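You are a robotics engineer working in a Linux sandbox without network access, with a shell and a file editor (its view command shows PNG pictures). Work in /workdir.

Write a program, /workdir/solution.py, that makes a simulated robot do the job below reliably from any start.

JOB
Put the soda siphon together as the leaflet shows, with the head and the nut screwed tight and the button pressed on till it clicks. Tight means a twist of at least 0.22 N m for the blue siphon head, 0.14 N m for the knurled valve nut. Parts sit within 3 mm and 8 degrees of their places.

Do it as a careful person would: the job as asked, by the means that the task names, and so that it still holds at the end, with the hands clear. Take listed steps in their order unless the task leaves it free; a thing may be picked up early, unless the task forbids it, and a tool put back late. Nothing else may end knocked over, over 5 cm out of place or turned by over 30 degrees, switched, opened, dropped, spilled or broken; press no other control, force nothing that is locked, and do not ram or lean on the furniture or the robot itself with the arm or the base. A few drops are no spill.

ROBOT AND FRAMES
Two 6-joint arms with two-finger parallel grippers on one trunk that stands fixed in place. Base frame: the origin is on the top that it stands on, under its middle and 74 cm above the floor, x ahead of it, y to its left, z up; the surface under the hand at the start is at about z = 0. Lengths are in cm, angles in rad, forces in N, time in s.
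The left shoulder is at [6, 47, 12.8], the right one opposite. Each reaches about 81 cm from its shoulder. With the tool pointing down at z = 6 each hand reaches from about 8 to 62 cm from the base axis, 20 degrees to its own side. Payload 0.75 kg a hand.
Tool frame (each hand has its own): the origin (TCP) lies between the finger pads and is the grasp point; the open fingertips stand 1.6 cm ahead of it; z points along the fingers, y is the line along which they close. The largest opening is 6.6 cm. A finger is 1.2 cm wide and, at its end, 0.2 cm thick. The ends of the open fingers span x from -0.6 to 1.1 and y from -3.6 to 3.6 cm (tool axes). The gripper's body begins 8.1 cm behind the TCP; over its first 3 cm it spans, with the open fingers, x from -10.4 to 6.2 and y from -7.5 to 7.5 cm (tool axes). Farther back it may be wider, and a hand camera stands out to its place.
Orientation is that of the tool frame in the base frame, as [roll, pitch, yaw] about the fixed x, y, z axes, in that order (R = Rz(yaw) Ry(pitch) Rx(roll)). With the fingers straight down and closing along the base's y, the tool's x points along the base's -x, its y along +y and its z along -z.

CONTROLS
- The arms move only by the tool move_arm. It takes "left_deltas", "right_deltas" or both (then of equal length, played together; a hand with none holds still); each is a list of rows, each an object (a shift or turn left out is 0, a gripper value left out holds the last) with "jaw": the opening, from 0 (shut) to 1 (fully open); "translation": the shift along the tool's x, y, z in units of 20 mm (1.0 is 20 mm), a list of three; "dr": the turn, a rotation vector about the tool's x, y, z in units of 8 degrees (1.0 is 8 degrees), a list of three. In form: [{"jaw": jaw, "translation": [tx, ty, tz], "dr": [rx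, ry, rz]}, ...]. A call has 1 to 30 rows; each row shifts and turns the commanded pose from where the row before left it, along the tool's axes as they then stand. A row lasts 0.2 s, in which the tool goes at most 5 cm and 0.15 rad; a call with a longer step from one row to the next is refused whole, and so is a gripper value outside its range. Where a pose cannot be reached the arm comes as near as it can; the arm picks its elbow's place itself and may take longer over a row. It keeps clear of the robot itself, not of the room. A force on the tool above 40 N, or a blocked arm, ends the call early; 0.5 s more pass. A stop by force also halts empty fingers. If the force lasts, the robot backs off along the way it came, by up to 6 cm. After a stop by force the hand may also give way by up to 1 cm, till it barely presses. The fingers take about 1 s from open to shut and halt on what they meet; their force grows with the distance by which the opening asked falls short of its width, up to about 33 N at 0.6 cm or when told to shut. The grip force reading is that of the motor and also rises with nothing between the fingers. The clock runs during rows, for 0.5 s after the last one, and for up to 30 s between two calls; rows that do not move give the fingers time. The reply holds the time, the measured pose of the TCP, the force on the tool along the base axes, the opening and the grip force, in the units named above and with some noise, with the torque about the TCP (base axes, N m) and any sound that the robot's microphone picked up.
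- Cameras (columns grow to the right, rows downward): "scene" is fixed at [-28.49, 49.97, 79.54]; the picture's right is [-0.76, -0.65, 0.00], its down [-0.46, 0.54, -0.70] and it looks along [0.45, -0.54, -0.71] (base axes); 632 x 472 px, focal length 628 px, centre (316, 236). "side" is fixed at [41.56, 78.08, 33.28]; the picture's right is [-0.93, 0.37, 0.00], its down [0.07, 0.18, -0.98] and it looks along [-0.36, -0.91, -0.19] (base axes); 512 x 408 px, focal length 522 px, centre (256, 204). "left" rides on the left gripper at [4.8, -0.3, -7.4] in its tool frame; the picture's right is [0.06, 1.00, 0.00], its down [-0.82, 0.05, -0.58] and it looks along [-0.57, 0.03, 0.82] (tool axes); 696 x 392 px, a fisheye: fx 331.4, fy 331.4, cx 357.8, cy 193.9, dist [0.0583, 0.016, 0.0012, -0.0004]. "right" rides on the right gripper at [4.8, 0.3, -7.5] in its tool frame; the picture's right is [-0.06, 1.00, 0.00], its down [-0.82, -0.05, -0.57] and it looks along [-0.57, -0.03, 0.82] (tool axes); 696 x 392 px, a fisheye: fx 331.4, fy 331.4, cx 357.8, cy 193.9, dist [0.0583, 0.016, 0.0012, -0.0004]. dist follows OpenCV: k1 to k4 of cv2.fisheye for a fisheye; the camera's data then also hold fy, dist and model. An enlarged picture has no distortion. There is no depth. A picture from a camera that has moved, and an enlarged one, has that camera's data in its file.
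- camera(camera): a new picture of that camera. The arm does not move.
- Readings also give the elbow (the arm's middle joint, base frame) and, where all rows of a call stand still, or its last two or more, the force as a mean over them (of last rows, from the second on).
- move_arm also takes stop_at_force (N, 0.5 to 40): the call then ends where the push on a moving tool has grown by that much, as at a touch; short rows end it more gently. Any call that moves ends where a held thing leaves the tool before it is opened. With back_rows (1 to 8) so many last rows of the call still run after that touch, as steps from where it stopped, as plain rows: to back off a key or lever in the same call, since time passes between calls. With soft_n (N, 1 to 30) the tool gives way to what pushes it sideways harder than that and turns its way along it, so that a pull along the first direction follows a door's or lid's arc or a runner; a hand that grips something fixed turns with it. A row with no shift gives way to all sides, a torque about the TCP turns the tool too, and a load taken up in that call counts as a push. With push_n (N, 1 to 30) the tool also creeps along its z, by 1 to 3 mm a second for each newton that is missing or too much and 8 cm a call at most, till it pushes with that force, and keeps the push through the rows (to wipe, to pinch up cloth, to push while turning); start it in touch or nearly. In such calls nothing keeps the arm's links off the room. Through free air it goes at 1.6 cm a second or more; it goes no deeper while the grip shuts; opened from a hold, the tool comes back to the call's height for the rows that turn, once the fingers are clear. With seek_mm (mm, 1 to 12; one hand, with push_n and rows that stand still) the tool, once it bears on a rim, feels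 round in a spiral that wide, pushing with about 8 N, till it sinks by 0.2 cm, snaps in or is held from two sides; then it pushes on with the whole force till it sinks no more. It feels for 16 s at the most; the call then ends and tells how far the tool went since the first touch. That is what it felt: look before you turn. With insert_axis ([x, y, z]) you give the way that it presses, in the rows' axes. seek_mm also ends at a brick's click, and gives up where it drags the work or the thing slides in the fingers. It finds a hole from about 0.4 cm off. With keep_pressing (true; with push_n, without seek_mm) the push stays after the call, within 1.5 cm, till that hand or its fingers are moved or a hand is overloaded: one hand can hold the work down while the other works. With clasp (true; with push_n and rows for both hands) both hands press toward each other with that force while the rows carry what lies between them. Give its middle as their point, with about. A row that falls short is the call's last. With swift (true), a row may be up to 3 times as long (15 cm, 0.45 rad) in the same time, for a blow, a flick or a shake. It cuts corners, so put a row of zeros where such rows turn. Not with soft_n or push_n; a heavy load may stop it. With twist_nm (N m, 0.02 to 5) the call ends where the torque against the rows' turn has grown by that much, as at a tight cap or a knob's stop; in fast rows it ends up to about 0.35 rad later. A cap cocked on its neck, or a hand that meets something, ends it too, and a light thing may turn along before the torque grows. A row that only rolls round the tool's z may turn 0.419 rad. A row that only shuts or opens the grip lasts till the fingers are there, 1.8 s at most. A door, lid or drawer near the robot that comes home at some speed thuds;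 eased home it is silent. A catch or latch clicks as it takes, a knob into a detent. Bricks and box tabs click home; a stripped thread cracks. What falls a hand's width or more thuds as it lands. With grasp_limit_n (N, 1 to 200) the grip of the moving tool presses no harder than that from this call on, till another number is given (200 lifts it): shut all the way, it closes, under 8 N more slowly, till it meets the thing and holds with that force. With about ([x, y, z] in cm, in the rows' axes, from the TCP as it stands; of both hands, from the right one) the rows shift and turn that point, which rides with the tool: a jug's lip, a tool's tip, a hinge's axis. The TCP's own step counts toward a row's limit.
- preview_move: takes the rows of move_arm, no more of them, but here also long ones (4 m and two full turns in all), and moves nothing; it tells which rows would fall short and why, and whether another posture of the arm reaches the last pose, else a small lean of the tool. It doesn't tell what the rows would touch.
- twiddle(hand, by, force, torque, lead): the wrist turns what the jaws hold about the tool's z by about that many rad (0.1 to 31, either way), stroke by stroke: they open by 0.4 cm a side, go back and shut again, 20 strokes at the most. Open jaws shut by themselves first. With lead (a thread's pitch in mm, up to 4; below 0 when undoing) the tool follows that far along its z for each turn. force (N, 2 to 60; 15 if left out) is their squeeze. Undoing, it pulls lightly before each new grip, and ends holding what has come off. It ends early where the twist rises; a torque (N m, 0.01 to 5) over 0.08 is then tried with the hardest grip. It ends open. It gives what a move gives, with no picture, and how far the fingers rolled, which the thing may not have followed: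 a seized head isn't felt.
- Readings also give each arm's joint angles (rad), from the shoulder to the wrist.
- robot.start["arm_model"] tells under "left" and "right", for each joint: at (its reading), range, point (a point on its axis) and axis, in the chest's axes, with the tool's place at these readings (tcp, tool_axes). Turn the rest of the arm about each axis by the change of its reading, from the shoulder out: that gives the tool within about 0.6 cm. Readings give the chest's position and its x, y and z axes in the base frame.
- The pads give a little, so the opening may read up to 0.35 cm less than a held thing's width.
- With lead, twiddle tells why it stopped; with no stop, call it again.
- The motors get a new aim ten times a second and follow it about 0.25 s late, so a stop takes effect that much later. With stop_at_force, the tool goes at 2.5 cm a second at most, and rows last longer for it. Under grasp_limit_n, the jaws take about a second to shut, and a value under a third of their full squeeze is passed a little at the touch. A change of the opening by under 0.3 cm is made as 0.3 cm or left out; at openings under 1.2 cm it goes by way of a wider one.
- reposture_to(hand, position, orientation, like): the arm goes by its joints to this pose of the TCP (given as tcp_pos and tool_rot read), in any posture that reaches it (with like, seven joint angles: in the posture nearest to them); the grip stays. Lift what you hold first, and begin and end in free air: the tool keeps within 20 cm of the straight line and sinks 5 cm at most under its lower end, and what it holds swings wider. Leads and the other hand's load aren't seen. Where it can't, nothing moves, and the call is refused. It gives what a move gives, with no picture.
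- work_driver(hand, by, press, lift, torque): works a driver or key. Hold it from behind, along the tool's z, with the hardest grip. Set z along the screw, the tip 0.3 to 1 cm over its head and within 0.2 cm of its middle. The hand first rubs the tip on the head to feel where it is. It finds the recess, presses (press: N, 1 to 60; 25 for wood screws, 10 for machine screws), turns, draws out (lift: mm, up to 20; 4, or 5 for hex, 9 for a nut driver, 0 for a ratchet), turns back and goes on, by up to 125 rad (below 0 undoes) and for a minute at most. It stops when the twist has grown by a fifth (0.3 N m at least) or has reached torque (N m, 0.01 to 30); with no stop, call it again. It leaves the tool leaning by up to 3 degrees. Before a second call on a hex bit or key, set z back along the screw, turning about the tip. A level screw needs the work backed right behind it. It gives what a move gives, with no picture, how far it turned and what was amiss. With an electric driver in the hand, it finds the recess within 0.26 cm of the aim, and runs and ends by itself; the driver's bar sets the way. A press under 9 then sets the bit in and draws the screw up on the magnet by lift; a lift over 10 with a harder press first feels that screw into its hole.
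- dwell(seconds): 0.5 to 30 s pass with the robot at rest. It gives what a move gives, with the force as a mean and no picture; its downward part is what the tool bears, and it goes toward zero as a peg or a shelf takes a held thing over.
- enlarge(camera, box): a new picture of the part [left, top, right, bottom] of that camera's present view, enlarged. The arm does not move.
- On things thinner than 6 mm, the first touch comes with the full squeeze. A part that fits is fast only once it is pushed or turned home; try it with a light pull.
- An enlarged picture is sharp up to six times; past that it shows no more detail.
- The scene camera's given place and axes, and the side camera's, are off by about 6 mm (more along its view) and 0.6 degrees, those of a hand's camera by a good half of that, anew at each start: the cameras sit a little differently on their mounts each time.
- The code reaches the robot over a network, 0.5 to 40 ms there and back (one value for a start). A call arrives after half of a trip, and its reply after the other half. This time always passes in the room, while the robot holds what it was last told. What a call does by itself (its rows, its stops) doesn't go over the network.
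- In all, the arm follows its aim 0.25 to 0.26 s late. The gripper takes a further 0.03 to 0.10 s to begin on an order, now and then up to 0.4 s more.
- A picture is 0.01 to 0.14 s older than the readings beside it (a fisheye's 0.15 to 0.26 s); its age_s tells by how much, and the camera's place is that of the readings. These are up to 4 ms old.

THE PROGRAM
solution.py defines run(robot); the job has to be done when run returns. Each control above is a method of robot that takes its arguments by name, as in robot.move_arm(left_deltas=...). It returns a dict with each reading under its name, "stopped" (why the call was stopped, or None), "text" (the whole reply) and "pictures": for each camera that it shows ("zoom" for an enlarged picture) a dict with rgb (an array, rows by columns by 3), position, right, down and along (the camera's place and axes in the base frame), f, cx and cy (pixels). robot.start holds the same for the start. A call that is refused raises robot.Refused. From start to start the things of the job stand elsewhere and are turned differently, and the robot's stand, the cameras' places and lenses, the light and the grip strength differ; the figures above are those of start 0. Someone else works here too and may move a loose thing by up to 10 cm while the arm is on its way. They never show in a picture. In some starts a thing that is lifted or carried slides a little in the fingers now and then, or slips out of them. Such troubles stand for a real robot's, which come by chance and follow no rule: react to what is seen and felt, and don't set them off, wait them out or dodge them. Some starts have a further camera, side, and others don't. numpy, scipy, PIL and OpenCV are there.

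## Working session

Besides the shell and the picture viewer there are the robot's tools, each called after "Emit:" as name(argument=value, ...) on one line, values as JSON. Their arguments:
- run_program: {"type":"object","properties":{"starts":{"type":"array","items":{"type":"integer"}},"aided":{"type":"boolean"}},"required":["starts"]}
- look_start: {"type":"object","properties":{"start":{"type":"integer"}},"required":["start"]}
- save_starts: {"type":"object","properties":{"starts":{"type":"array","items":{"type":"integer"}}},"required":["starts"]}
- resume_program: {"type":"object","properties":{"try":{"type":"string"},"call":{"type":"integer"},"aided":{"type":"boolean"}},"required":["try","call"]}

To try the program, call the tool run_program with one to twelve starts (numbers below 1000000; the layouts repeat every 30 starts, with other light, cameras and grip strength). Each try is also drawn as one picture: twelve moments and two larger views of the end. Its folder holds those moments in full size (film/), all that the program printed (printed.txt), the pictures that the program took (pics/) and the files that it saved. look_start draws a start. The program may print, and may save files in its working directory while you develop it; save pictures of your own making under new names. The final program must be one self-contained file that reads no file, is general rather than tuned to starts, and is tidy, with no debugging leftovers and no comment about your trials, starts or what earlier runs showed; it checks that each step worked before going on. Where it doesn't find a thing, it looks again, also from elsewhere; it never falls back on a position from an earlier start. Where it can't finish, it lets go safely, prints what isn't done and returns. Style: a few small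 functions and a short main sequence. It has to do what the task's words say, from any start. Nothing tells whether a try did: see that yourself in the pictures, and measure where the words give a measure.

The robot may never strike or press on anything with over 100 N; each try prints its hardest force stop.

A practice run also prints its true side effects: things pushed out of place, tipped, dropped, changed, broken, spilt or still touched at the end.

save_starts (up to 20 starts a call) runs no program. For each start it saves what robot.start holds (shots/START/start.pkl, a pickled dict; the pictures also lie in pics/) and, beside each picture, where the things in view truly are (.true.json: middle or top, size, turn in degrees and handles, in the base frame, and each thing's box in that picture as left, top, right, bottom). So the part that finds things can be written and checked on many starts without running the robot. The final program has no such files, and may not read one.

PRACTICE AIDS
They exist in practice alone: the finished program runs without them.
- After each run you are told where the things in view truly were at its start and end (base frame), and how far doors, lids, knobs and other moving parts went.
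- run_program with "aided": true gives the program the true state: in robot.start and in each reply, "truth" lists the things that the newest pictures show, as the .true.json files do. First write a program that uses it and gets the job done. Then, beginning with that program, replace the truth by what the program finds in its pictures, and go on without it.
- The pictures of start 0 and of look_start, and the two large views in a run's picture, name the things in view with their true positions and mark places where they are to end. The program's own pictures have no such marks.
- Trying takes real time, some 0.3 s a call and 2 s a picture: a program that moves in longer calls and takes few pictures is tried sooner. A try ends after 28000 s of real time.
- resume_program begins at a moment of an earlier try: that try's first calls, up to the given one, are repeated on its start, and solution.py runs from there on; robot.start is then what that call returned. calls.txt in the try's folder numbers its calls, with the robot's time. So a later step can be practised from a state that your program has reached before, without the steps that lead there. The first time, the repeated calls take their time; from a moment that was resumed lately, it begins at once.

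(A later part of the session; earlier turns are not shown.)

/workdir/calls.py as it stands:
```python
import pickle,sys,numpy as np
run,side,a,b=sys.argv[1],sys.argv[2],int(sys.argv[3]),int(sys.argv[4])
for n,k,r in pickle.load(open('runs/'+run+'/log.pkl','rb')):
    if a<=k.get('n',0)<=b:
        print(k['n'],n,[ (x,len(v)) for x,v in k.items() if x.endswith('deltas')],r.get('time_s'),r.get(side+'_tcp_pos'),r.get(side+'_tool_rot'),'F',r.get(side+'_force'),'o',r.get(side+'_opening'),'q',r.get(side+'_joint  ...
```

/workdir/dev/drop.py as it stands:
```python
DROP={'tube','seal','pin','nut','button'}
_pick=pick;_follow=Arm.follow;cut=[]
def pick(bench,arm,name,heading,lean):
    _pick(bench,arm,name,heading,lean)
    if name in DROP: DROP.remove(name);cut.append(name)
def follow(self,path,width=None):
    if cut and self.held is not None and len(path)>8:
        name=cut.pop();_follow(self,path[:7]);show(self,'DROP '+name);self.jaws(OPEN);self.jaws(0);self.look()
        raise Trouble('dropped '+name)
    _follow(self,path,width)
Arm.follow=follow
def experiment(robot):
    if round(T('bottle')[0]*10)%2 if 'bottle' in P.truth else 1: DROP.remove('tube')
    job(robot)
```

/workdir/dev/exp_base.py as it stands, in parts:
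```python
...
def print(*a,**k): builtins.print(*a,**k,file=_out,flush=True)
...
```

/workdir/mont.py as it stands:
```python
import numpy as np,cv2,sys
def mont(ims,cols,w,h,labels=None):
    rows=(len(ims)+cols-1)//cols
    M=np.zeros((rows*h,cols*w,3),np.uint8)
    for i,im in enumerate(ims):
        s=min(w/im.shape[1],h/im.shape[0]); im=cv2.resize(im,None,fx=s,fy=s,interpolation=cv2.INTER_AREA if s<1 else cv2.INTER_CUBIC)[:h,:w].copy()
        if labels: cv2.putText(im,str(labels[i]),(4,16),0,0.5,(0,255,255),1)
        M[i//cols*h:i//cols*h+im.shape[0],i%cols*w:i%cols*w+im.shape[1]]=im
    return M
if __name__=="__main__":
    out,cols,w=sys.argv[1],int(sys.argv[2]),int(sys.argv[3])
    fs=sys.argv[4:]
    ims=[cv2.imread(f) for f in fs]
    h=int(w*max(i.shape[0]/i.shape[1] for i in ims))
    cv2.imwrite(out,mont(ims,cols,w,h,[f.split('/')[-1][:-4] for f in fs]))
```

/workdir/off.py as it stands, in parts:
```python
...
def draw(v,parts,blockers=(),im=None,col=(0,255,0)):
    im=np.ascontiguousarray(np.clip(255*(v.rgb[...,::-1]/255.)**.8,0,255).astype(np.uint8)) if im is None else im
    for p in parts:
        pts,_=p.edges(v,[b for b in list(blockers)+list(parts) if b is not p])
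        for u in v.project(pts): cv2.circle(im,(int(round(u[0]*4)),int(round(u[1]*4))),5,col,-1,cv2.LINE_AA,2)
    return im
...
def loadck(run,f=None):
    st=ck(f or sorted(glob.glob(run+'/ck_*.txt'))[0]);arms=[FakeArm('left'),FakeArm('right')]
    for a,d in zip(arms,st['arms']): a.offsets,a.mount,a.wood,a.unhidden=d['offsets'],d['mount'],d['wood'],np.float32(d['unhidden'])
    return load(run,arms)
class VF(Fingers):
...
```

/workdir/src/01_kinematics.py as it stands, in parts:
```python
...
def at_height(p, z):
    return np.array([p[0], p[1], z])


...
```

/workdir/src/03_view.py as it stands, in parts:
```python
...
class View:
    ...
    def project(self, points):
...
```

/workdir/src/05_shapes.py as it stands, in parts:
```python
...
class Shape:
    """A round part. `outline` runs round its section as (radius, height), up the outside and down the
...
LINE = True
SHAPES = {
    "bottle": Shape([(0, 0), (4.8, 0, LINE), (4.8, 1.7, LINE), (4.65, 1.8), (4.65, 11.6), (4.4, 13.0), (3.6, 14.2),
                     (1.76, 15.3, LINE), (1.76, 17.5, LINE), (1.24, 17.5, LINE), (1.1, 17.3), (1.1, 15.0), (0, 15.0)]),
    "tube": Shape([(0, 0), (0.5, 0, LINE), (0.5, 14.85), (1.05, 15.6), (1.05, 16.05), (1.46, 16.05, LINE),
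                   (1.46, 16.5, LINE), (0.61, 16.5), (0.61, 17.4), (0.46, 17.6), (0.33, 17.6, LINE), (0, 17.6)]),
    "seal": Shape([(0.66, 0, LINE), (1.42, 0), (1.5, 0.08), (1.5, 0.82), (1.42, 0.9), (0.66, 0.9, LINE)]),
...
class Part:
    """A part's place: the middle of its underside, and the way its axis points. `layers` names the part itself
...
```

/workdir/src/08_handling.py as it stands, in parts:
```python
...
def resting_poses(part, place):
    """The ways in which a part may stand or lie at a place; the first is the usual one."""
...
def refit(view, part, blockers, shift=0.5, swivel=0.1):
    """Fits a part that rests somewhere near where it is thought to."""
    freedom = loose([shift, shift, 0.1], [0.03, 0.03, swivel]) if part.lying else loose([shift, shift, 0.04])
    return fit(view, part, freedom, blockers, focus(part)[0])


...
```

```bash
cd /workdir; for s in 95 96; do echo == $s; grep -A8 "DROP nut" runs/031_start$s/out.txt | cut -c1-200 | sed 's/{.*//' ; grep "TROUBLE" runs/031_start$s/out.txt | tail -1 | grep -o "'nut': ([^)]*)"; done; echo == 81;  grep -A8 "DROP pin" runs/031_start81/out.txt | cut -c1-200 | sed 's/{.*//'; grep -B3 -A6 "no longer" runs/031_start81/out.txt | cut -c1-170| sed 's/{.*//'
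```

```text
== 95
[460] DROP nut p [11.21  2.62 10.81] e [ 0.01 -0.05 -0.09] er [-0.23  0.14 -0.29] lag [ -2 -44   2   1   2  -7] F [2.8, 23.7, 0.2] M [0.33, -0.13, -0.03] o 3.08 25.5
TROUBLE 463 dropped nut 
CHECKPOINT nut1 call 467 t 747.9
find nut 473 [11.23  2.64  0.  ] [(0.44, 1.6), (0.43, 1.6), (0.43, 1.6)]
find nut 474 [8.43 3.44 0.  ] [(0.51, 3.1), (0.5, 1.6), (0.49, 1.6)]
found nut [8.41 3.3  1.68] [ 0.  0. -1.] 0.51 terr [-0.19 -0.3  -0.07] tilt 180
TROUBLE 474 neither arm has room to move the nut 
CHECKPOINT nut2 call 474 t 761.1
find nut 478 [8.41 3.3  0.  ] [(0.49, 3.1), (0.39, 0.0), (0.33, 1.6)]
'nut': ([8.6, 3.6, 0.9], 180)
== 96
[460] DROP nut p [15.12  1.36 15.32] e [-0.04  0.16 -0.23] er [ 0.1   0.21 -0.08] lag [ -2 -36 -28   0  12   6] F [-1.4, 0.9, -9.7] M [-0.3, -0.14, 0.0] o 3.06 25.2
[461] HEARD thud
TROUBLE 463 dropped nut 
CHECKPOINT nut1 call 467 t 732.4
find nut 471 [15.16  1.33  0.  ] [(0.25, 1.5), (0.16, 1.6), (0.15, 1.6)]
find nut 472 [23.56  4.53  0.  ] [(0.49, 3.1), (0.41, 0.0), (0.29, 1.6)]
found nut [23.63  4.64  1.69] [ 0.  0. -1.] 0.49 terr [-0.27 -0.06 -0.06] tilt 180
TROUBLE 472 neither arm has room to move the nut 
CHECKPOINT nut2 call 472 t 734.7
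'nut': ([23.9, 4.7, 0.9], 180)
== 81
[448] DROP pin p [13.93 29.8  20.84] e [ 0.05 -0.02 -0.2 ] er [ 0.14 -0.12  0.35] lag [ -4 -20 -20   0  11 -11] F [2.8, -2.3, -8.6] M [-0.41, -0.12, 0.06] o 0.46 28.4
[449] HEARD thud, thud
TROUBLE 451 dropped pin 
CHECKPOINT pin1 call 455 t 714.4
find pin 459 [13.92 29.78  4.  ] [(0.2, 0.0)]
find pin 460 [15.15 35.78  0.56] [(0.58, 1.6), (0.47, 1.6), (0.43, 1.6)]
found pin [15.82 31.96  0.57] [ 0.32  0.95 -0.  ] 0.58 terr [ 0.67 -0.01 -4.04] tilt 90
TROUBLE 460 neither arm has room to move the pin 
CHECKPOINT pin2 call 460 t 717.7
find seal 148 [24.   2.5  0. ] [(0.81, 0.0), (0.38, 1.6), (0.38, 1.6)]
found seal [24.29  2.35 -0.05] [0. 0. 1.] 0.81 terr [-0.51  0.05 -0.1 ] tilt 0
pick seal 151 left -1.18 0 [24.69  2.21 -0.04] [ 0.4  -0.14  0.01] 0.14 terr [ 7.19 -2.89 -0.09] tilt 0
TROUBLE 151 the seal is no longer where it was 
CHECKPOINT seal1 call 151 t 244.7
find seal 155 [24.29  2.35  0.  ] [(0.27, 1.6), (0.26, 1.6), (0.23, 1.6)]
find seal 156 [25.09  5.15  0.  ] [(0.3, 1.6), (0.26, 1.6), (0.24, 1.5)]
find seal 157 [27.89 -7.25  0.  ] [(0.31, 1.6), (0.29, 1.5), (0.21, 1.6)]
find seal 161 [24.29  2.35  0.  ] [(0.32, 1.6), (0.29, 1.6), (0.27, 1.6)]
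find seal 162 [16.69  4.75  0.  ] [(0.78, 0.0), (0.52, 1.6), (0.51, 1.5)]
```

```bash
cd /workdir && echo == 97; grep -A400 "DROP pin" runs/031_start97/out.txt | grep -E "^found|^move|TROUBLE" | head -14 | cut -c1-170 | sed 's/{.*//'; grep -A60 "DROP tube" runs/031_start97/out.txt | grep -E "^found|^move|TROUBLE|^pick|^held|^bears|^tamp|^stack" | cut -c1-170 | sed 's/{.*//'; grep -B4 "missed the seal" runs/031_start97/out.txt | cut -c1-200| sed 's/{.*//'; echo == 98; grep -A70 "DROP tube" runs/031_start98/out.txt | grep -v "^find" | head -40 | cut -c1-170 | sed 's/{.*//'
```

```text
== 97
TROUBLE 577 dropped pin 
found pin [16.07 29.31  0.58] [-0.99  0.1  -0.01] 0.85 terr [ 0.43 -0.15 -0.03] tilt 90
move pin left (np.float64(6.179675621646311), -0.35) [18.13 15.94  1.82] [-1.2  33.35  1.82  0.   -0.35]
found pin [19.62 12.54  0.64] [-0.36  0.93  0.  ] 0.85 terr [ 0.47 -0.17  0.04] tilt 90
move pin left (np.float64(5.0837413028500835), -0.35) [21.11 11.43  1.75] [-1.17 38.65  1.75  0.   -0.35]
found pin [22.17  8.29  0.67] [-0.39  0.92 -0.01] 0.83 terr [ 0.36 -0.15  0.05] tilt 90
move pin left (np.float64(5.1102498509195105), 0) [23.94  7.23  1.62] [-1.15 43.63  1.62  0.    0.  ]
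found pin [25.34  3.74  0.49] [-0.41  0.91  0.02] 0.84 terr [ 0.38 -0.11 -0.07] tilt 90
move pin left (np.float64(5.134829030097187), 0) [19.59  4.29  1.78] [-1.26 44.82  1.78  0.    0.  ]
found pin [20.54  0.69  0.46] [-0.3   0.95  0.02] 0.85 terr [ 0.43 -0.17 -0.09] tilt 90
move pin left (np.float64(5.016862953884457), 0) [13.77  2.83  1.81] [-1.4  44.85  1.81  0.    0.  ]
TROUBLE 695 the pin can't be brought to the main arm 
found pin [14.33 -0.78  0.67] [-0.18  0.98 -0.01] 0.85 terr [ 0.42 -0.07  0.05] tilt 90
move pin left (np.float64(4.889332548499124), 0) [18.12  5.8   1.63] [-1.28 42.95  1.63  0.    0.  ]
TROUBLE 106 dropped tube 
found tube [14.01 25.75  0.54] [-0.99 -0.11  0.05] 0.77 terr [ 0.28 -0.14  0.01] tilt 87
pick tube 201 left 0.11 0.92 [14.59 26.04  0.78] [0.58 0.29 0.24] 0.84 terr [0.85 0.15 0.09] tilt 87
pick tube 204 left 0.11 0.92 [14.58 26.09  0.75] [0.57 0.34 0.21] 0.85 terr [0.84 0.17 0.11] tilt 87
held tube 210 [-10.04  -0.03  15.27] [ 0.57  0.   -0.82] was [-10.04  -0.02  15.19] [ 0.57  0.   -0.82] 0.93 0.94 terr [ 0.34 -0.14 -0.15] tilt 1
stack 211 [ 5.85 16.24 -0.09] [-0.42 -0.37 -0.01] 0.32 terr [-0.15 -0.56 -0.14] tilt 0 [('bottle', 0.0, 0.0, 0)] -21.0
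bears at 1.47 [1.6, 19.3] 2 [-0.1 -0.1  1.5]
stack 230 [ 6.31 16.71  0.07] [0.5  0.53 0.07] 0.66 terr [ 0.31 -0.09  0.02] tilt 0 [('tube', 1.5, 1.5, 0)] -21.0
tamp tube miss 0.02 [1.5, 19.1] 0 [0.  0.  1.5] rise 0.00
found seal [38.13 24.11  0.01] [0. 0. 1.] 0.89 terr [ 0.43 -0.19 -0.04] tilt 0
move seal left (np.float64(-1.247302606360341), 0.55) [27.05 16.23  1.8 ] [-0.97 37.28  1.8   1.51  0.55]
pick seal 249 left -1.25 0.55 [38.17 23.93  0.1 ] [ 0.04 -0.19  0.09] 0.66 terr [ 0.47 -0.37  0.05] tilt 0
pick seal 252 left -1.25 0.55 [38.18 23.97  0.13] [ 0.05 -0.14  0.12] 0.65 terr [ 0.48 -0.33  0.08] tilt 0
TROUBLE 257 the fingers missed the seal 
move seal left (np.float64(-1.247302606360341), 0.55) [27.05 16.23  1.8 ] [-0.97 37.28  1.8   1.51  0.55]
pick seal 249 left -1.25 0.55 [38.17 23.93  0.1 ] [ 0.04 -0.19  0.09] 0.66 terr [ 0.47 -0.37  0.05] tilt 0
pick seal 252 left -1.25 0.55 [38.18 23.97  0.13] [ 0.05 -0.14  0.12] 0.65 terr [ 0.48 -0.33  0.08] tilt 0
[256] at grip p [38.18 24.39  2.17] e [ 0.17 -0.07  0.24] er [-0.29 -0.45  0.21] lag [  5  16   6 -16   7  13] F [3.5, 1.5, 14.5] M [0.0, 0.18, -0.23] o 6.57 0.1
TROUBLE 257 the fingers missed the seal 
--
move seal left (np.float64(-1.2158973066726597), 0.55) [27.05 16.23  1.83] [-0.97 37.28  1.83  1.51  0.55]
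pick seal 293 left -1.22 0.55 [39.46 24.51  0.05] [ 0.04 -0.23  0.08] 0.66 terr [  1.66   0.31 -11.5 ] tilt 0
pick seal 296 left -1.22 0.55 [39.47 24.55  0.08] [ 0.06 -0.19  0.11] 0.65 terr [  1.67   0.35 -11.47] tilt 0
[300] at grip p [39.49 25.    2.2 ] e [ 0.2  -0.04  0.32] er [-0.31 -0.45  0.4 ] lag [  9  22   8 -11  -6   5] F [3.3, 7.4, 22.8] M [-0.24, 1.06, -0.61] o 6.61 0.1
TROUBLE 301 the fingers missed the seal 
== 98
[103] DROP tube p [18.57 26.87 33.5 ] e [ 0.03 -0.04 -0.04] er [-0.14  0.27  0.14] lag [  8   1 -16  -3   6   4] F [-4.3, 8.2, -12.2] M [-0.27, -0.28, 0.04] o 1.05 32.7
[104] HEARD thud, thud
TROUBLE 106 dropped tube 
CHECKPOINT tube1 call 110 t 196.0
found tube [16.27 26.79  0.6 ] [-1.   -0.02  0.05] 0.8 terr [0.18 0.25 0.03] tilt 87
pick tube 200 left 0.02 0.92 [17.08 27.23  0.71] [0.82 0.43 0.11] 0.84 terr [0.99 0.66 0.09] tilt 87
pick tube 203 left 0.02 0.92 [17.06 27.1   1.05] [0.8  0.31 0.46] 0.81 terr [0.96 0.59 0.25] tilt 87
[205] at grip p [-1.15 26.88  1.97] e [ 0.03  0.02 -0.08] er [ 0.16 -0.18  0.02] lag [ 3 -5  7 -6 -2  4] F [-3.3, -4.2, 5.2] M [0.12, -0.2, 0.13] o 6.58 0.1
[206] gripped p [-1.08 26.93  1.95] e [ 0.1   0.07 -0.09] er [ 0.24 -0.3  -0.12] lag [ 2 -5  4 -4 -1  4] F [0.4, 0.0, 2.5] M [-0.03, -0.01, -0.09] o 1.01 32.4
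[207] lifted p [-1.41 26.89  8.53] e [-0.23  0.03 -0.02] er [0.03 0.28 0.1 ] lag [  0 -29 -10  -3   7  -4] F [2.8, 2.3, -9.2] M [-0.15, 0.42, -0.14] o 1.01 32.9
CHECKPOINT tube_held call 207 t 360.2
held tube 210 [-9.91 -0.04 15.34] [ 0.56 -0.   -0.83] was [-10.2    0.03  15.03] [ 0.58 -0.   -0.81] 0.91 0.93 terr [ 0.28  0.55 -0.23] tilt 2
stack 211 [ 6.44 17.31 -0.1 ] [-1.42 -0.81  0.  ] 0.3 terr [-1.06 -0.49 -0.15] tilt 0 [('bottle', 0.0, 0.0, 0)] 42.0
[216] above p [ 6.77 17.58 36.24] e [-0.05  0.07 -0.12] er [ 0.37 -0.17 -0.28] lag [ 3 -2  0  3  2  4] F [-0.7, 4.0, -2.4] M [-0.33, 0.07, 0.13] o 1.05 33.0
[217] press 8 z 35.95 e [ 0.05 -0.05 -0.  ] push -0 F [6.0, -12.4, 11.4]
[218] press 8 z 35.60 e [ 0.05 -0.05  0.01] push 0 F [4.9, -12.0, 12.0]
[219] press 8 z 35.57 e [-0.09  0.11  0.33] push 7 F [6.5, -10.4, 14.2]
bears at 17.31 [17.5, 35.2] 1 [-1.3 -1.  17.5]
[220] twist 0.40 [ 7.92 17.85 17.3 ] j5 1.42 tilt 31.4 push 7 F [-3.9, 8.3, 5.5] M -0.07 lag -0.00 o 1.08
[221] press 8 z 35.53 e [0.   0.24 0.34] push 8 F [6.2, -10.2, 14.0]
bears at 17.27 [17.5, 35.2] 2 [-1.4 -0.9 17.5]
[222] twist 0.40 [ 7.58 17.65 17.24] j5 1.17 tilt 31.9 push 7 F [-4.1, 11.5, 1.8] M -0.20 lag 0.43 o 1.08
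TROUBLE 222 the left arm can't reach [ 6.8 17.2 35.1] 
CHECKPOINT tube2 call 222 t 380.0
CHECKPOINT tube_held call 222 t 380.0
TROUBLE 222 the left arm can't reach [ 6.8 17.2 37.5] 
CHECKPOINT tube3 call 222 t 380.0
CHECKPOINT tube_held call 222 t 380.0
TROUBLE 222 the left arm can't reach [ 6.8 17.2 37.5] 
CHECKPOINT tube4 call 222 t 380.0
CHECKPOINT tube_held call 222 t 380.0
TROUBLE 222 the left arm can't reach [ 6.8 17.2 37.5] 
CHECKPOINT tube5 call 222 t 380.0
CHECKPOINT tube_held call 222 t 380.0
TROUBLE 222 the left arm can't reach [ 6.8 17.2 37.5] 
CHECKPOINT tube6 call 222 t 380.0
CHECKPOINT tube_held call 222 t 380.0
TROUBLE 222 the left arm can't reach [ 6.8 17.2 37.5] 
CHECKPOINT tube7 call 222 t 380.0
CHECKPOINT tube_held call 222 t 380.0
```

```bash
cd /workdir && grep -A12 "DROP tube" runs/031_start94/out.txt | cut -c1-170 | sed 's/{.*//'; for s in 95 96; do grep -A60 "DROP pin" runs/031_start$s/out.txt | grep -E "^found pin|^move|^pick pin|^held|^bears|^stack" | head -7| cut -c1-150; done; python3 calls.py runs/031_start97 left 253 258 | cut -c1-220; python3 - <<'E'
import sys; sys.argv=['']
from off import *
a,v,t=loadck('runs/031_start97')
w=[x for x in v if 240<x.n<262];print([(x.n,x.cam,x.fisheye) for x in w])
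a2,v2,t2=loadck('runs/031_start94');w2=[x for x in v2 if x.fisheye][-1]
ims=[x.rgb[...,::-1] for x in w if x.fisheye][:1]+[w2.rgb[...,::-1]]
z=[cv2.resize(x.rgb[...,::-1],(392,392)) for x in w if not x.fisheye][1:3]
cv2.imwrite('/tmp/a.png',np.vstack([np.hstack([ims[0],z[0]]),np.hstack([ims[1],z[1]])]))
E
```

```text
[108] DROP tube p [14.2  26.07 34.4 ] e [-0.05 -0.04  0.01] er [-0.12  0.1  -0.49] lag [  3 -21 -15   0   5  11] F [0.6, -0.9, -8.0] M [-0.4, -0.09, -0.08] o 1.03 32.5
[109] HEARD thud, thud
TROUBLE 111 dropped tube 
CHECKPOINT tube1 call 115 t 203.0
find tube 119 [14.21 26.08  0.4 ] [(0.17, 0.0)]
find tube 120 [ 4.05 18.48  0.5 ] [(0.61, 1.5), (0.42, 1.5), (0.37, 1.5)]
found tube [19.33 34.7   0.58] [ 0.04 -1.    0.05] 0.61 terr [0.   0.22 0.06] tilt 87
TROUBLE 120 neither arm has room to move the tube 
CHECKPOINT tube2 call 120 t 205.4
find tube 124 [ 3.85 18.64  0.5 ] [(0.58, 1.5), (0.56, 1.5), (0.39, 1.6)]
found tube [19.39 34.73  0.2 ] [ 0.03 -1.    0.08] 0.58 terr [-0.    0.26 -0.13] tilt 87
TROUBLE 124 neither arm has room to move the tube 
CHECKPOINT tube3 call 124 t 212.2
found pin [  8.15 -20.51   3.99] [0. 0. 1.] 0.87 terr [-0.05 -0.21 -0.06] tilt 0
pick pin 411 right 1.49 0 [  8.19 -20.59   3.98] [ 0.05 -0.08 -0.01] 0.87 terr [-0.01 -0.29 -0.07] tilt 0
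pick pin 414 right 1.49 0 [  8.21 -20.59   3.98] [ 0.07 -0.08 -0.01] 0.86 terr [ 0.01 -0.29 -0.07] tilt 0
held pin 421 [-0.13  0.13  4.56] [ 0.01 -0.   -1.  ] was [-0.14 -0.02  4.53] [ 0.01  0.01 -1.  ] 0.85 0.32 terr [ 0.04  0.02 -0.06] tilt 1
stack 422 [ 27.58 -25.58  -0.08] [-0.    0.08 -0.01] 0.48 terr [-0.02  0.02 -0.13] tilt 0 [('head', 16.0, 16.0, 0)] 81.0
bears at 20.19 [20.2, 24.9] 1 [ 0.   0.1 13.7]
found pin [18.9  29.46  4.01] [0. 0. 1.] 0.9 terr [ 0.2  -0.04 -0.04] tilt 0
pick pin 415 left -0.78 0 [18.9  29.52  4.03] [0.   0.06 0.01] 0.93 terr [ 0.2   0.02 -0.02] tilt 0
pick pin 418 left -0.78 0 [18.93 29.51  4.03] [0.04 0.06 0.02] 0.91 terr [ 0.23  0.01 -0.02] tilt 0
held pin 427 [0.15 0.13 4.73] [-0.01 -0.   -1.  ] was [0.15 0.01 4.76] [-0.01 -0.   -1.  ] 0.94 0.92 terr [-0.17 -0.02 -0.1 ] tilt 0
stack 428 [ 7.54 18.06  0.01] [ 0.   -0.    0.03] 0.58 terr [-0.16  0.06 -0.04] tilt 0 [('head', 16.0, 16.0, 0)] 72.0
bears at 20.05 [20.2, 24.9] 0 [ 0.  -0.1 13.7]
[(245, 'left', True), (246, 'left', False), (249, 'left', False), (252, 'left', False)]Traceback (most recent call last):
  File "/workdir/calls.py", line 3, in <module>
    for n,k,r in pickle.load(open('runs/'+run+'/log.pkl','rb')):
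                             ~~~~^^^^^^^^^^^^^^^^^^^^^^^^^^^^^
FileNotFoundError: [Errno 2] No such file or directory: 'runs/runs/031_start97/log.pkl'
```

View /tmp/a.png

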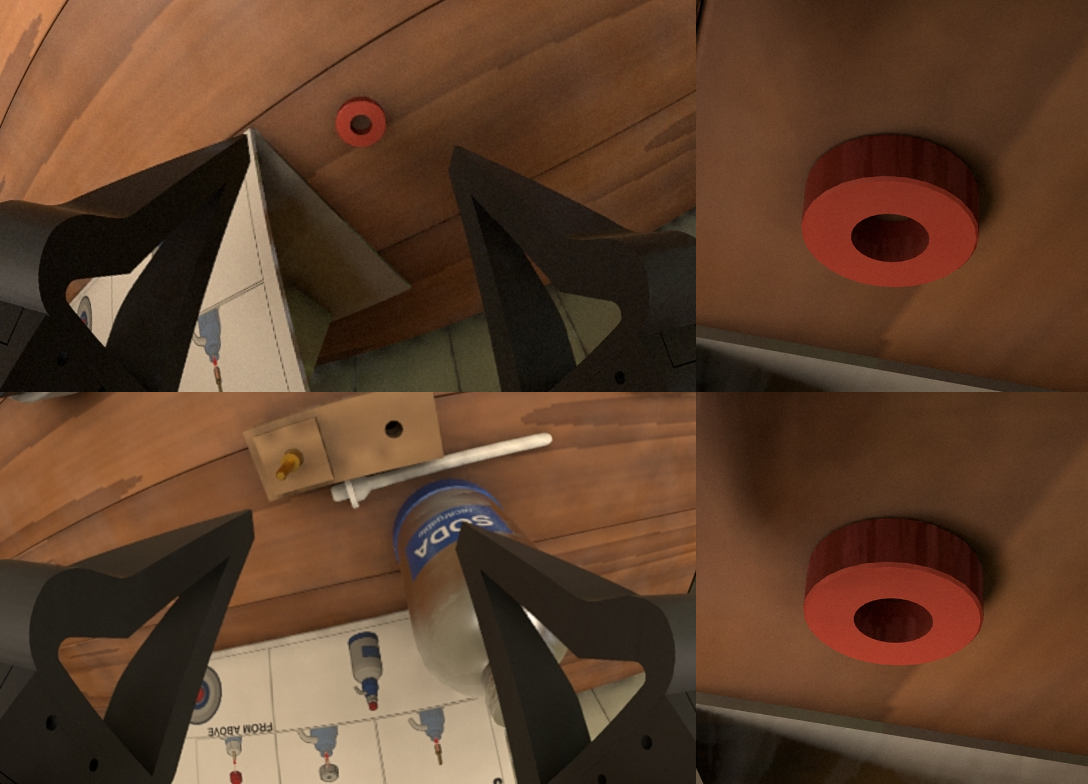

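```bash
cd /workdir && python3 calls.py 031_start97 left 253 258 | cut -c1-220
```

```text
253 move_arm [('left_deltas', 7)] 424.3 [37.37, 24.49, 1.65] [3.114, 0.529, 1.803] F [-10.6, 9.1, 7.1] o 6.57 q [0.422, 0.182, 0.0, 2.229, 0.859, 0.531, -1.621]  
254 move_arm [('left_deltas', 2)] 425.2 [37.41, 24.37, 1.64] [3.116, 0.534, 1.805] F [-1.8, 5.6, 13.5] o 6.57 q [0.422, 0.183, 0.0, 2.229, 0.873, 0.531, -1.632]  
255 move_arm [('left_deltas', 2)] 426.1 [37.41, 24.39, 1.63] [3.117, 0.534, 1.812] F [1.1, 2.8, 14.3] o 6.57 q [0.422, 0.183, 0.0, 2.231, 0.873, 0.529, -1.627]  
256 move_arm [('left_deltas', 2)] 427.1 [37.41, 24.39, 1.63] [3.117, 0.534, 1.812] F [3.5, 1.5, 14.5] o 6.57 q [0.422, 0.183, 0.0, 2.231, 0.871, 0.529, -1.625]  
257 move_arm [('left_deltas', 4)] 433.2 [37.38, 24.42, 1.63] [3.119, 0.531, 1.81] F [-1.8, 3.0, 16.3] o 3.72 q [0.422, 0.183, 0.0, 2.229, 0.862, 0.531, -1.618]  
258 move_arm [('left_deltas', 1)] 434.1 [37.42, 24.39, 1.66] [3.115, 0.532, 1.806] F [2.7, -1.3, -0.4] o 2.77 q [0.422, 0.183, 0.0, 2.229, 0.864, 0.531, -1.623]  
```

```bash
cd /workdir && cat > t37.py <<'E'
from off import *
class P: n=0
ims=[]
for run,n in (('031_start95',474),('031_start96',472)):
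    a,v,t=loadck('runs/'+run);x=[w for w in v if w.n==n][0];c=np.array(t['nut']['centre'])
    g=list(resting_poses(Part('nut',c),at_height(c,0)))
    f=[refit(x,k,[VF(x)],0.7,0.2) for k in g];print([(round(k.quality,2),round(k.tilt,1)) for k in f])
    b=max(f[2:],key=lambda k:k.quality)
    u=x.project(f[1].middle).astype(int);cr=lambda im:cv2.resize(im[max(u[1]-130,0):u[1]+130,max(u[0]-130,0):u[0]+130],(330,330))
    ims.append(np.hstack([cr(draw(x,[]))]+[cr(draw(x,[k],[VF(x)])) for k in (f[0],f[1],b)]));print(x.rgb.shape)
cv2.imwrite('/tmp/a.png',np.vstack(ims))
E
python3 t37.py
```

```text
[(np.float64(0.38), np.float64(0.0)), (np.float64(0.51), np.float64(3.1)), (np.float64(0.38), np.float64(1.6)), (np.float64(0.3), np.float64(1.5)), (np.float64(0.27), np.float64(1.5)), (np.float64(0.35), np.float64(1.5)), (np.float64(0.28), np.float64(1.6)), (np.float64(0.28), np.float64(1.6)), (np.float64(0.45), np.float64(1.6)), (np.float64(0.37), np.float64(1.6)), (np.float64(0.32), np.float64(1.6)), (np.float64(0.35), np.float64(1.5)), (np.float64(0.32), np.float64(1.6)), (np.float64(0.33), np.float64(1.5))]
(696, 696, 3)
[(np.float64(0.41), np.float64(0.0)), (np.float64(0.49), np.float64(3.1)), (np.float64(0.31), np.float64(1.6)), (np.float64(0.25), np.float64(1.6)), (np.float64(0.22), np.float64(1.6)), (np.float64(0.23), np.float64(1.6)), (np.float64(0.27), np.float64(1.6)), (np.float64(0.28), np.float64(1.6)), (np.float64(0.35), np.float64(1.5)), (np.float64(0.25), np.float64(1.6)), (np.float64(0.25), np.float64(1.6)), (np.float64(0.21), np.float64(1.6)), (np.float64(0.3), np.float64(1.6)), (np.float64(0.27), np.float64(1.5))]
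(696, 696, 3)
```

View /tmp/a.png

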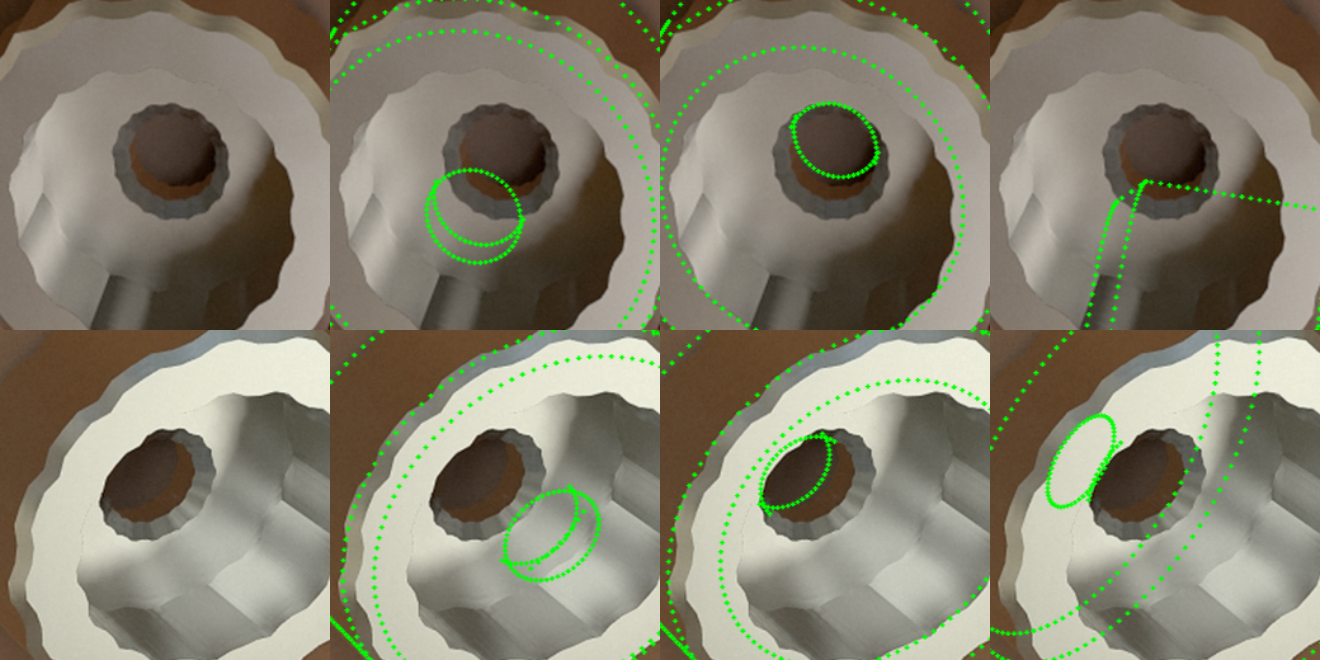

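```bash
cd /workdir && cat > t38.py <<'E'
from off import *
data=[]
for run,ns in (('031_start95',(474,478,482)),('031_start96',(472,476,480))):
    a,v,t=loadck('runs/'+run);c=np.array(t['nut']['centre'])
    data+=[(w,c,1) for w in v if w.n in ns and not w.fisheye]
for run in ('030_start90','030_start89','030_start84'):
    a,v,t=loadck('runs/'+run)
    for l in open(f'runs/{run}/out.txt'):
        if l.startswith('pick nut') and float(l.split('terr')[0].split()[-1])>0.4: w=[w for w in v if w.n==int(l.split()[2])][0];last=(w,np.array(w.truth['nut']['centre']),0)
    data.append(last)
def sh(rc,ch,rh,zf): return Shape([(rc,0,LINE),(1.56-ch,0,LINE),(1.56,ch+1e-3,LINE),(1.56,1.5,LINE),(1.38,1.7,LINE),(0.36,1.7,LINE),(rh,zf,LINE),(rc-0.03,zf)])
def ev(s,full=False):
    SHAPES['nut']=s;r=[]
    for w,c,up in data:
        g=list(resting_poses(Part('nut',c),at_height(c,0)))
        f=[refit(w,k,[VF(w)],0.7,0.2).quality for k in (g if full else [g[up]])]
        r.append((round(f[0],2),round(f[1],2),round(max(f[2:]),2)) if full else round(f[0],2))
    return np.array(r).tolist()
print(ev(SHAPES['nut']))
for p in [(1.0,0.1,0.4,1.4),(0.95,0.1,0.4,1.4),(1.05,0.1,0.4,1.4),(1.0,0.17,0.4,1.4),(1.0,0.1,0.36,1.4),(1.0,0.1,0.4,1.3),(1.0,0.1,0.44,1.4),(1.0,0.05,0.4,1.5)]: print(p,ev(sh(*p)))
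E
python3 t38.py
```

```text
[0.51, 0.49, 0.53, 0.49, 0.5, 0.5, 0.58, 0.64, 0.6]
(1.0, 0.1, 0.4, 1.4) [0.55, 0.55, 0.55, 0.57, 0.56, 0.56, 0.58, 0.59, 0.55]
(0.95, 0.1, 0.4, 1.4) [0.54, 0.54, 0.55, 0.59, 0.55, 0.53, 0.58, 0.59, 0.55]
(1.05, 0.1, 0.4, 1.4) [0.63, 0.63, 0.64, 0.63, 0.61, 0.6, 0.56, 0.59, 0.55]
(1.0, 0.17, 0.4, 1.4) [0.42, 0.41, 0.41, 0.41, 0.43, 0.43, 0.54, 0.59, 0.53]
(1.0, 0.1, 0.36, 1.4) [0.54, 0.54, 0.55, 0.56, 0.56, 0.53, 0.57, 0.62, 0.56]
(1.0, 0.1, 0.4, 1.3) [0.51, 0.5, 0.51, 0.54, 0.53, 0.53, 0.58, 0.62, 0.55]
(1.0, 0.1, 0.44, 1.4) [0.52, 0.5, 0.52, 0.54, 0.53, 0.52, 0.57, 0.6, 0.55]
(1.0, 0.05, 0.4, 1.5) [0.5, 0.48, 0.47, 0.5, 0.52, 0.51, 0.57, 0.62, 0.56]
```

```bash
cd /workdir && sed -i 's/^for p in .*/for p in [(1.05,0.1,0.38,1.4),(1.07,0.1,0.38,1.4),(1.05,0.08,0.38,1.4),(1.05,0.12,0.38,1.4),(1.05,0.08,0.38,1.5),(1.03,0.08,0.38,1.45)]: print(p,ev(sh(*p)))\nprint(ev(sh(1.05,0.08,0.38,1.4),True))/' t38.py && python3 t38.py
```

```text
[0.51, 0.49, 0.53, 0.49, 0.5, 0.5, 0.58, 0.64, 0.6]
(1.05, 0.1, 0.38, 1.4) [0.64, 0.64, 0.65, 0.62, 0.62, 0.61, 0.56, 0.6, 0.55]
(1.07, 0.1, 0.38, 1.4) [0.67, 0.67, 0.68, 0.66, 0.66, 0.64, 0.55, 0.6, 0.55]
(1.05, 0.08, 0.38, 1.4) [0.63, 0.64, 0.64, 0.61, 0.63, 0.62, 0.56, 0.6, 0.55]
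(1.05, 0.12, 0.38, 1.4) [0.59, 0.59, 0.61, 0.59, 0.57, 0.57, 0.56, 0.6, 0.55]
(1.05, 0.08, 0.38, 1.5) [0.62, 0.62, 0.63, 0.6, 0.62, 0.62, 0.58, 0.61, 0.55]
(1.03, 0.08, 0.38, 1.45) [0.58, 0.58, 0.59, 0.56, 0.59, 0.59, 0.57, 0.6, 0.55]
[[0.39, 0.63, 0.39], [0.37, 0.64, 0.43], [0.38, 0.64, 0.44], [0.39, 0.61, 0.28], [0.36, 0.63, 0.37], [0.37, 0.62, 0.37], [0.56, 0.39, 0.34], [0.6, 0.29, 0.3], [0.55, 0.3, 0.31]]
```

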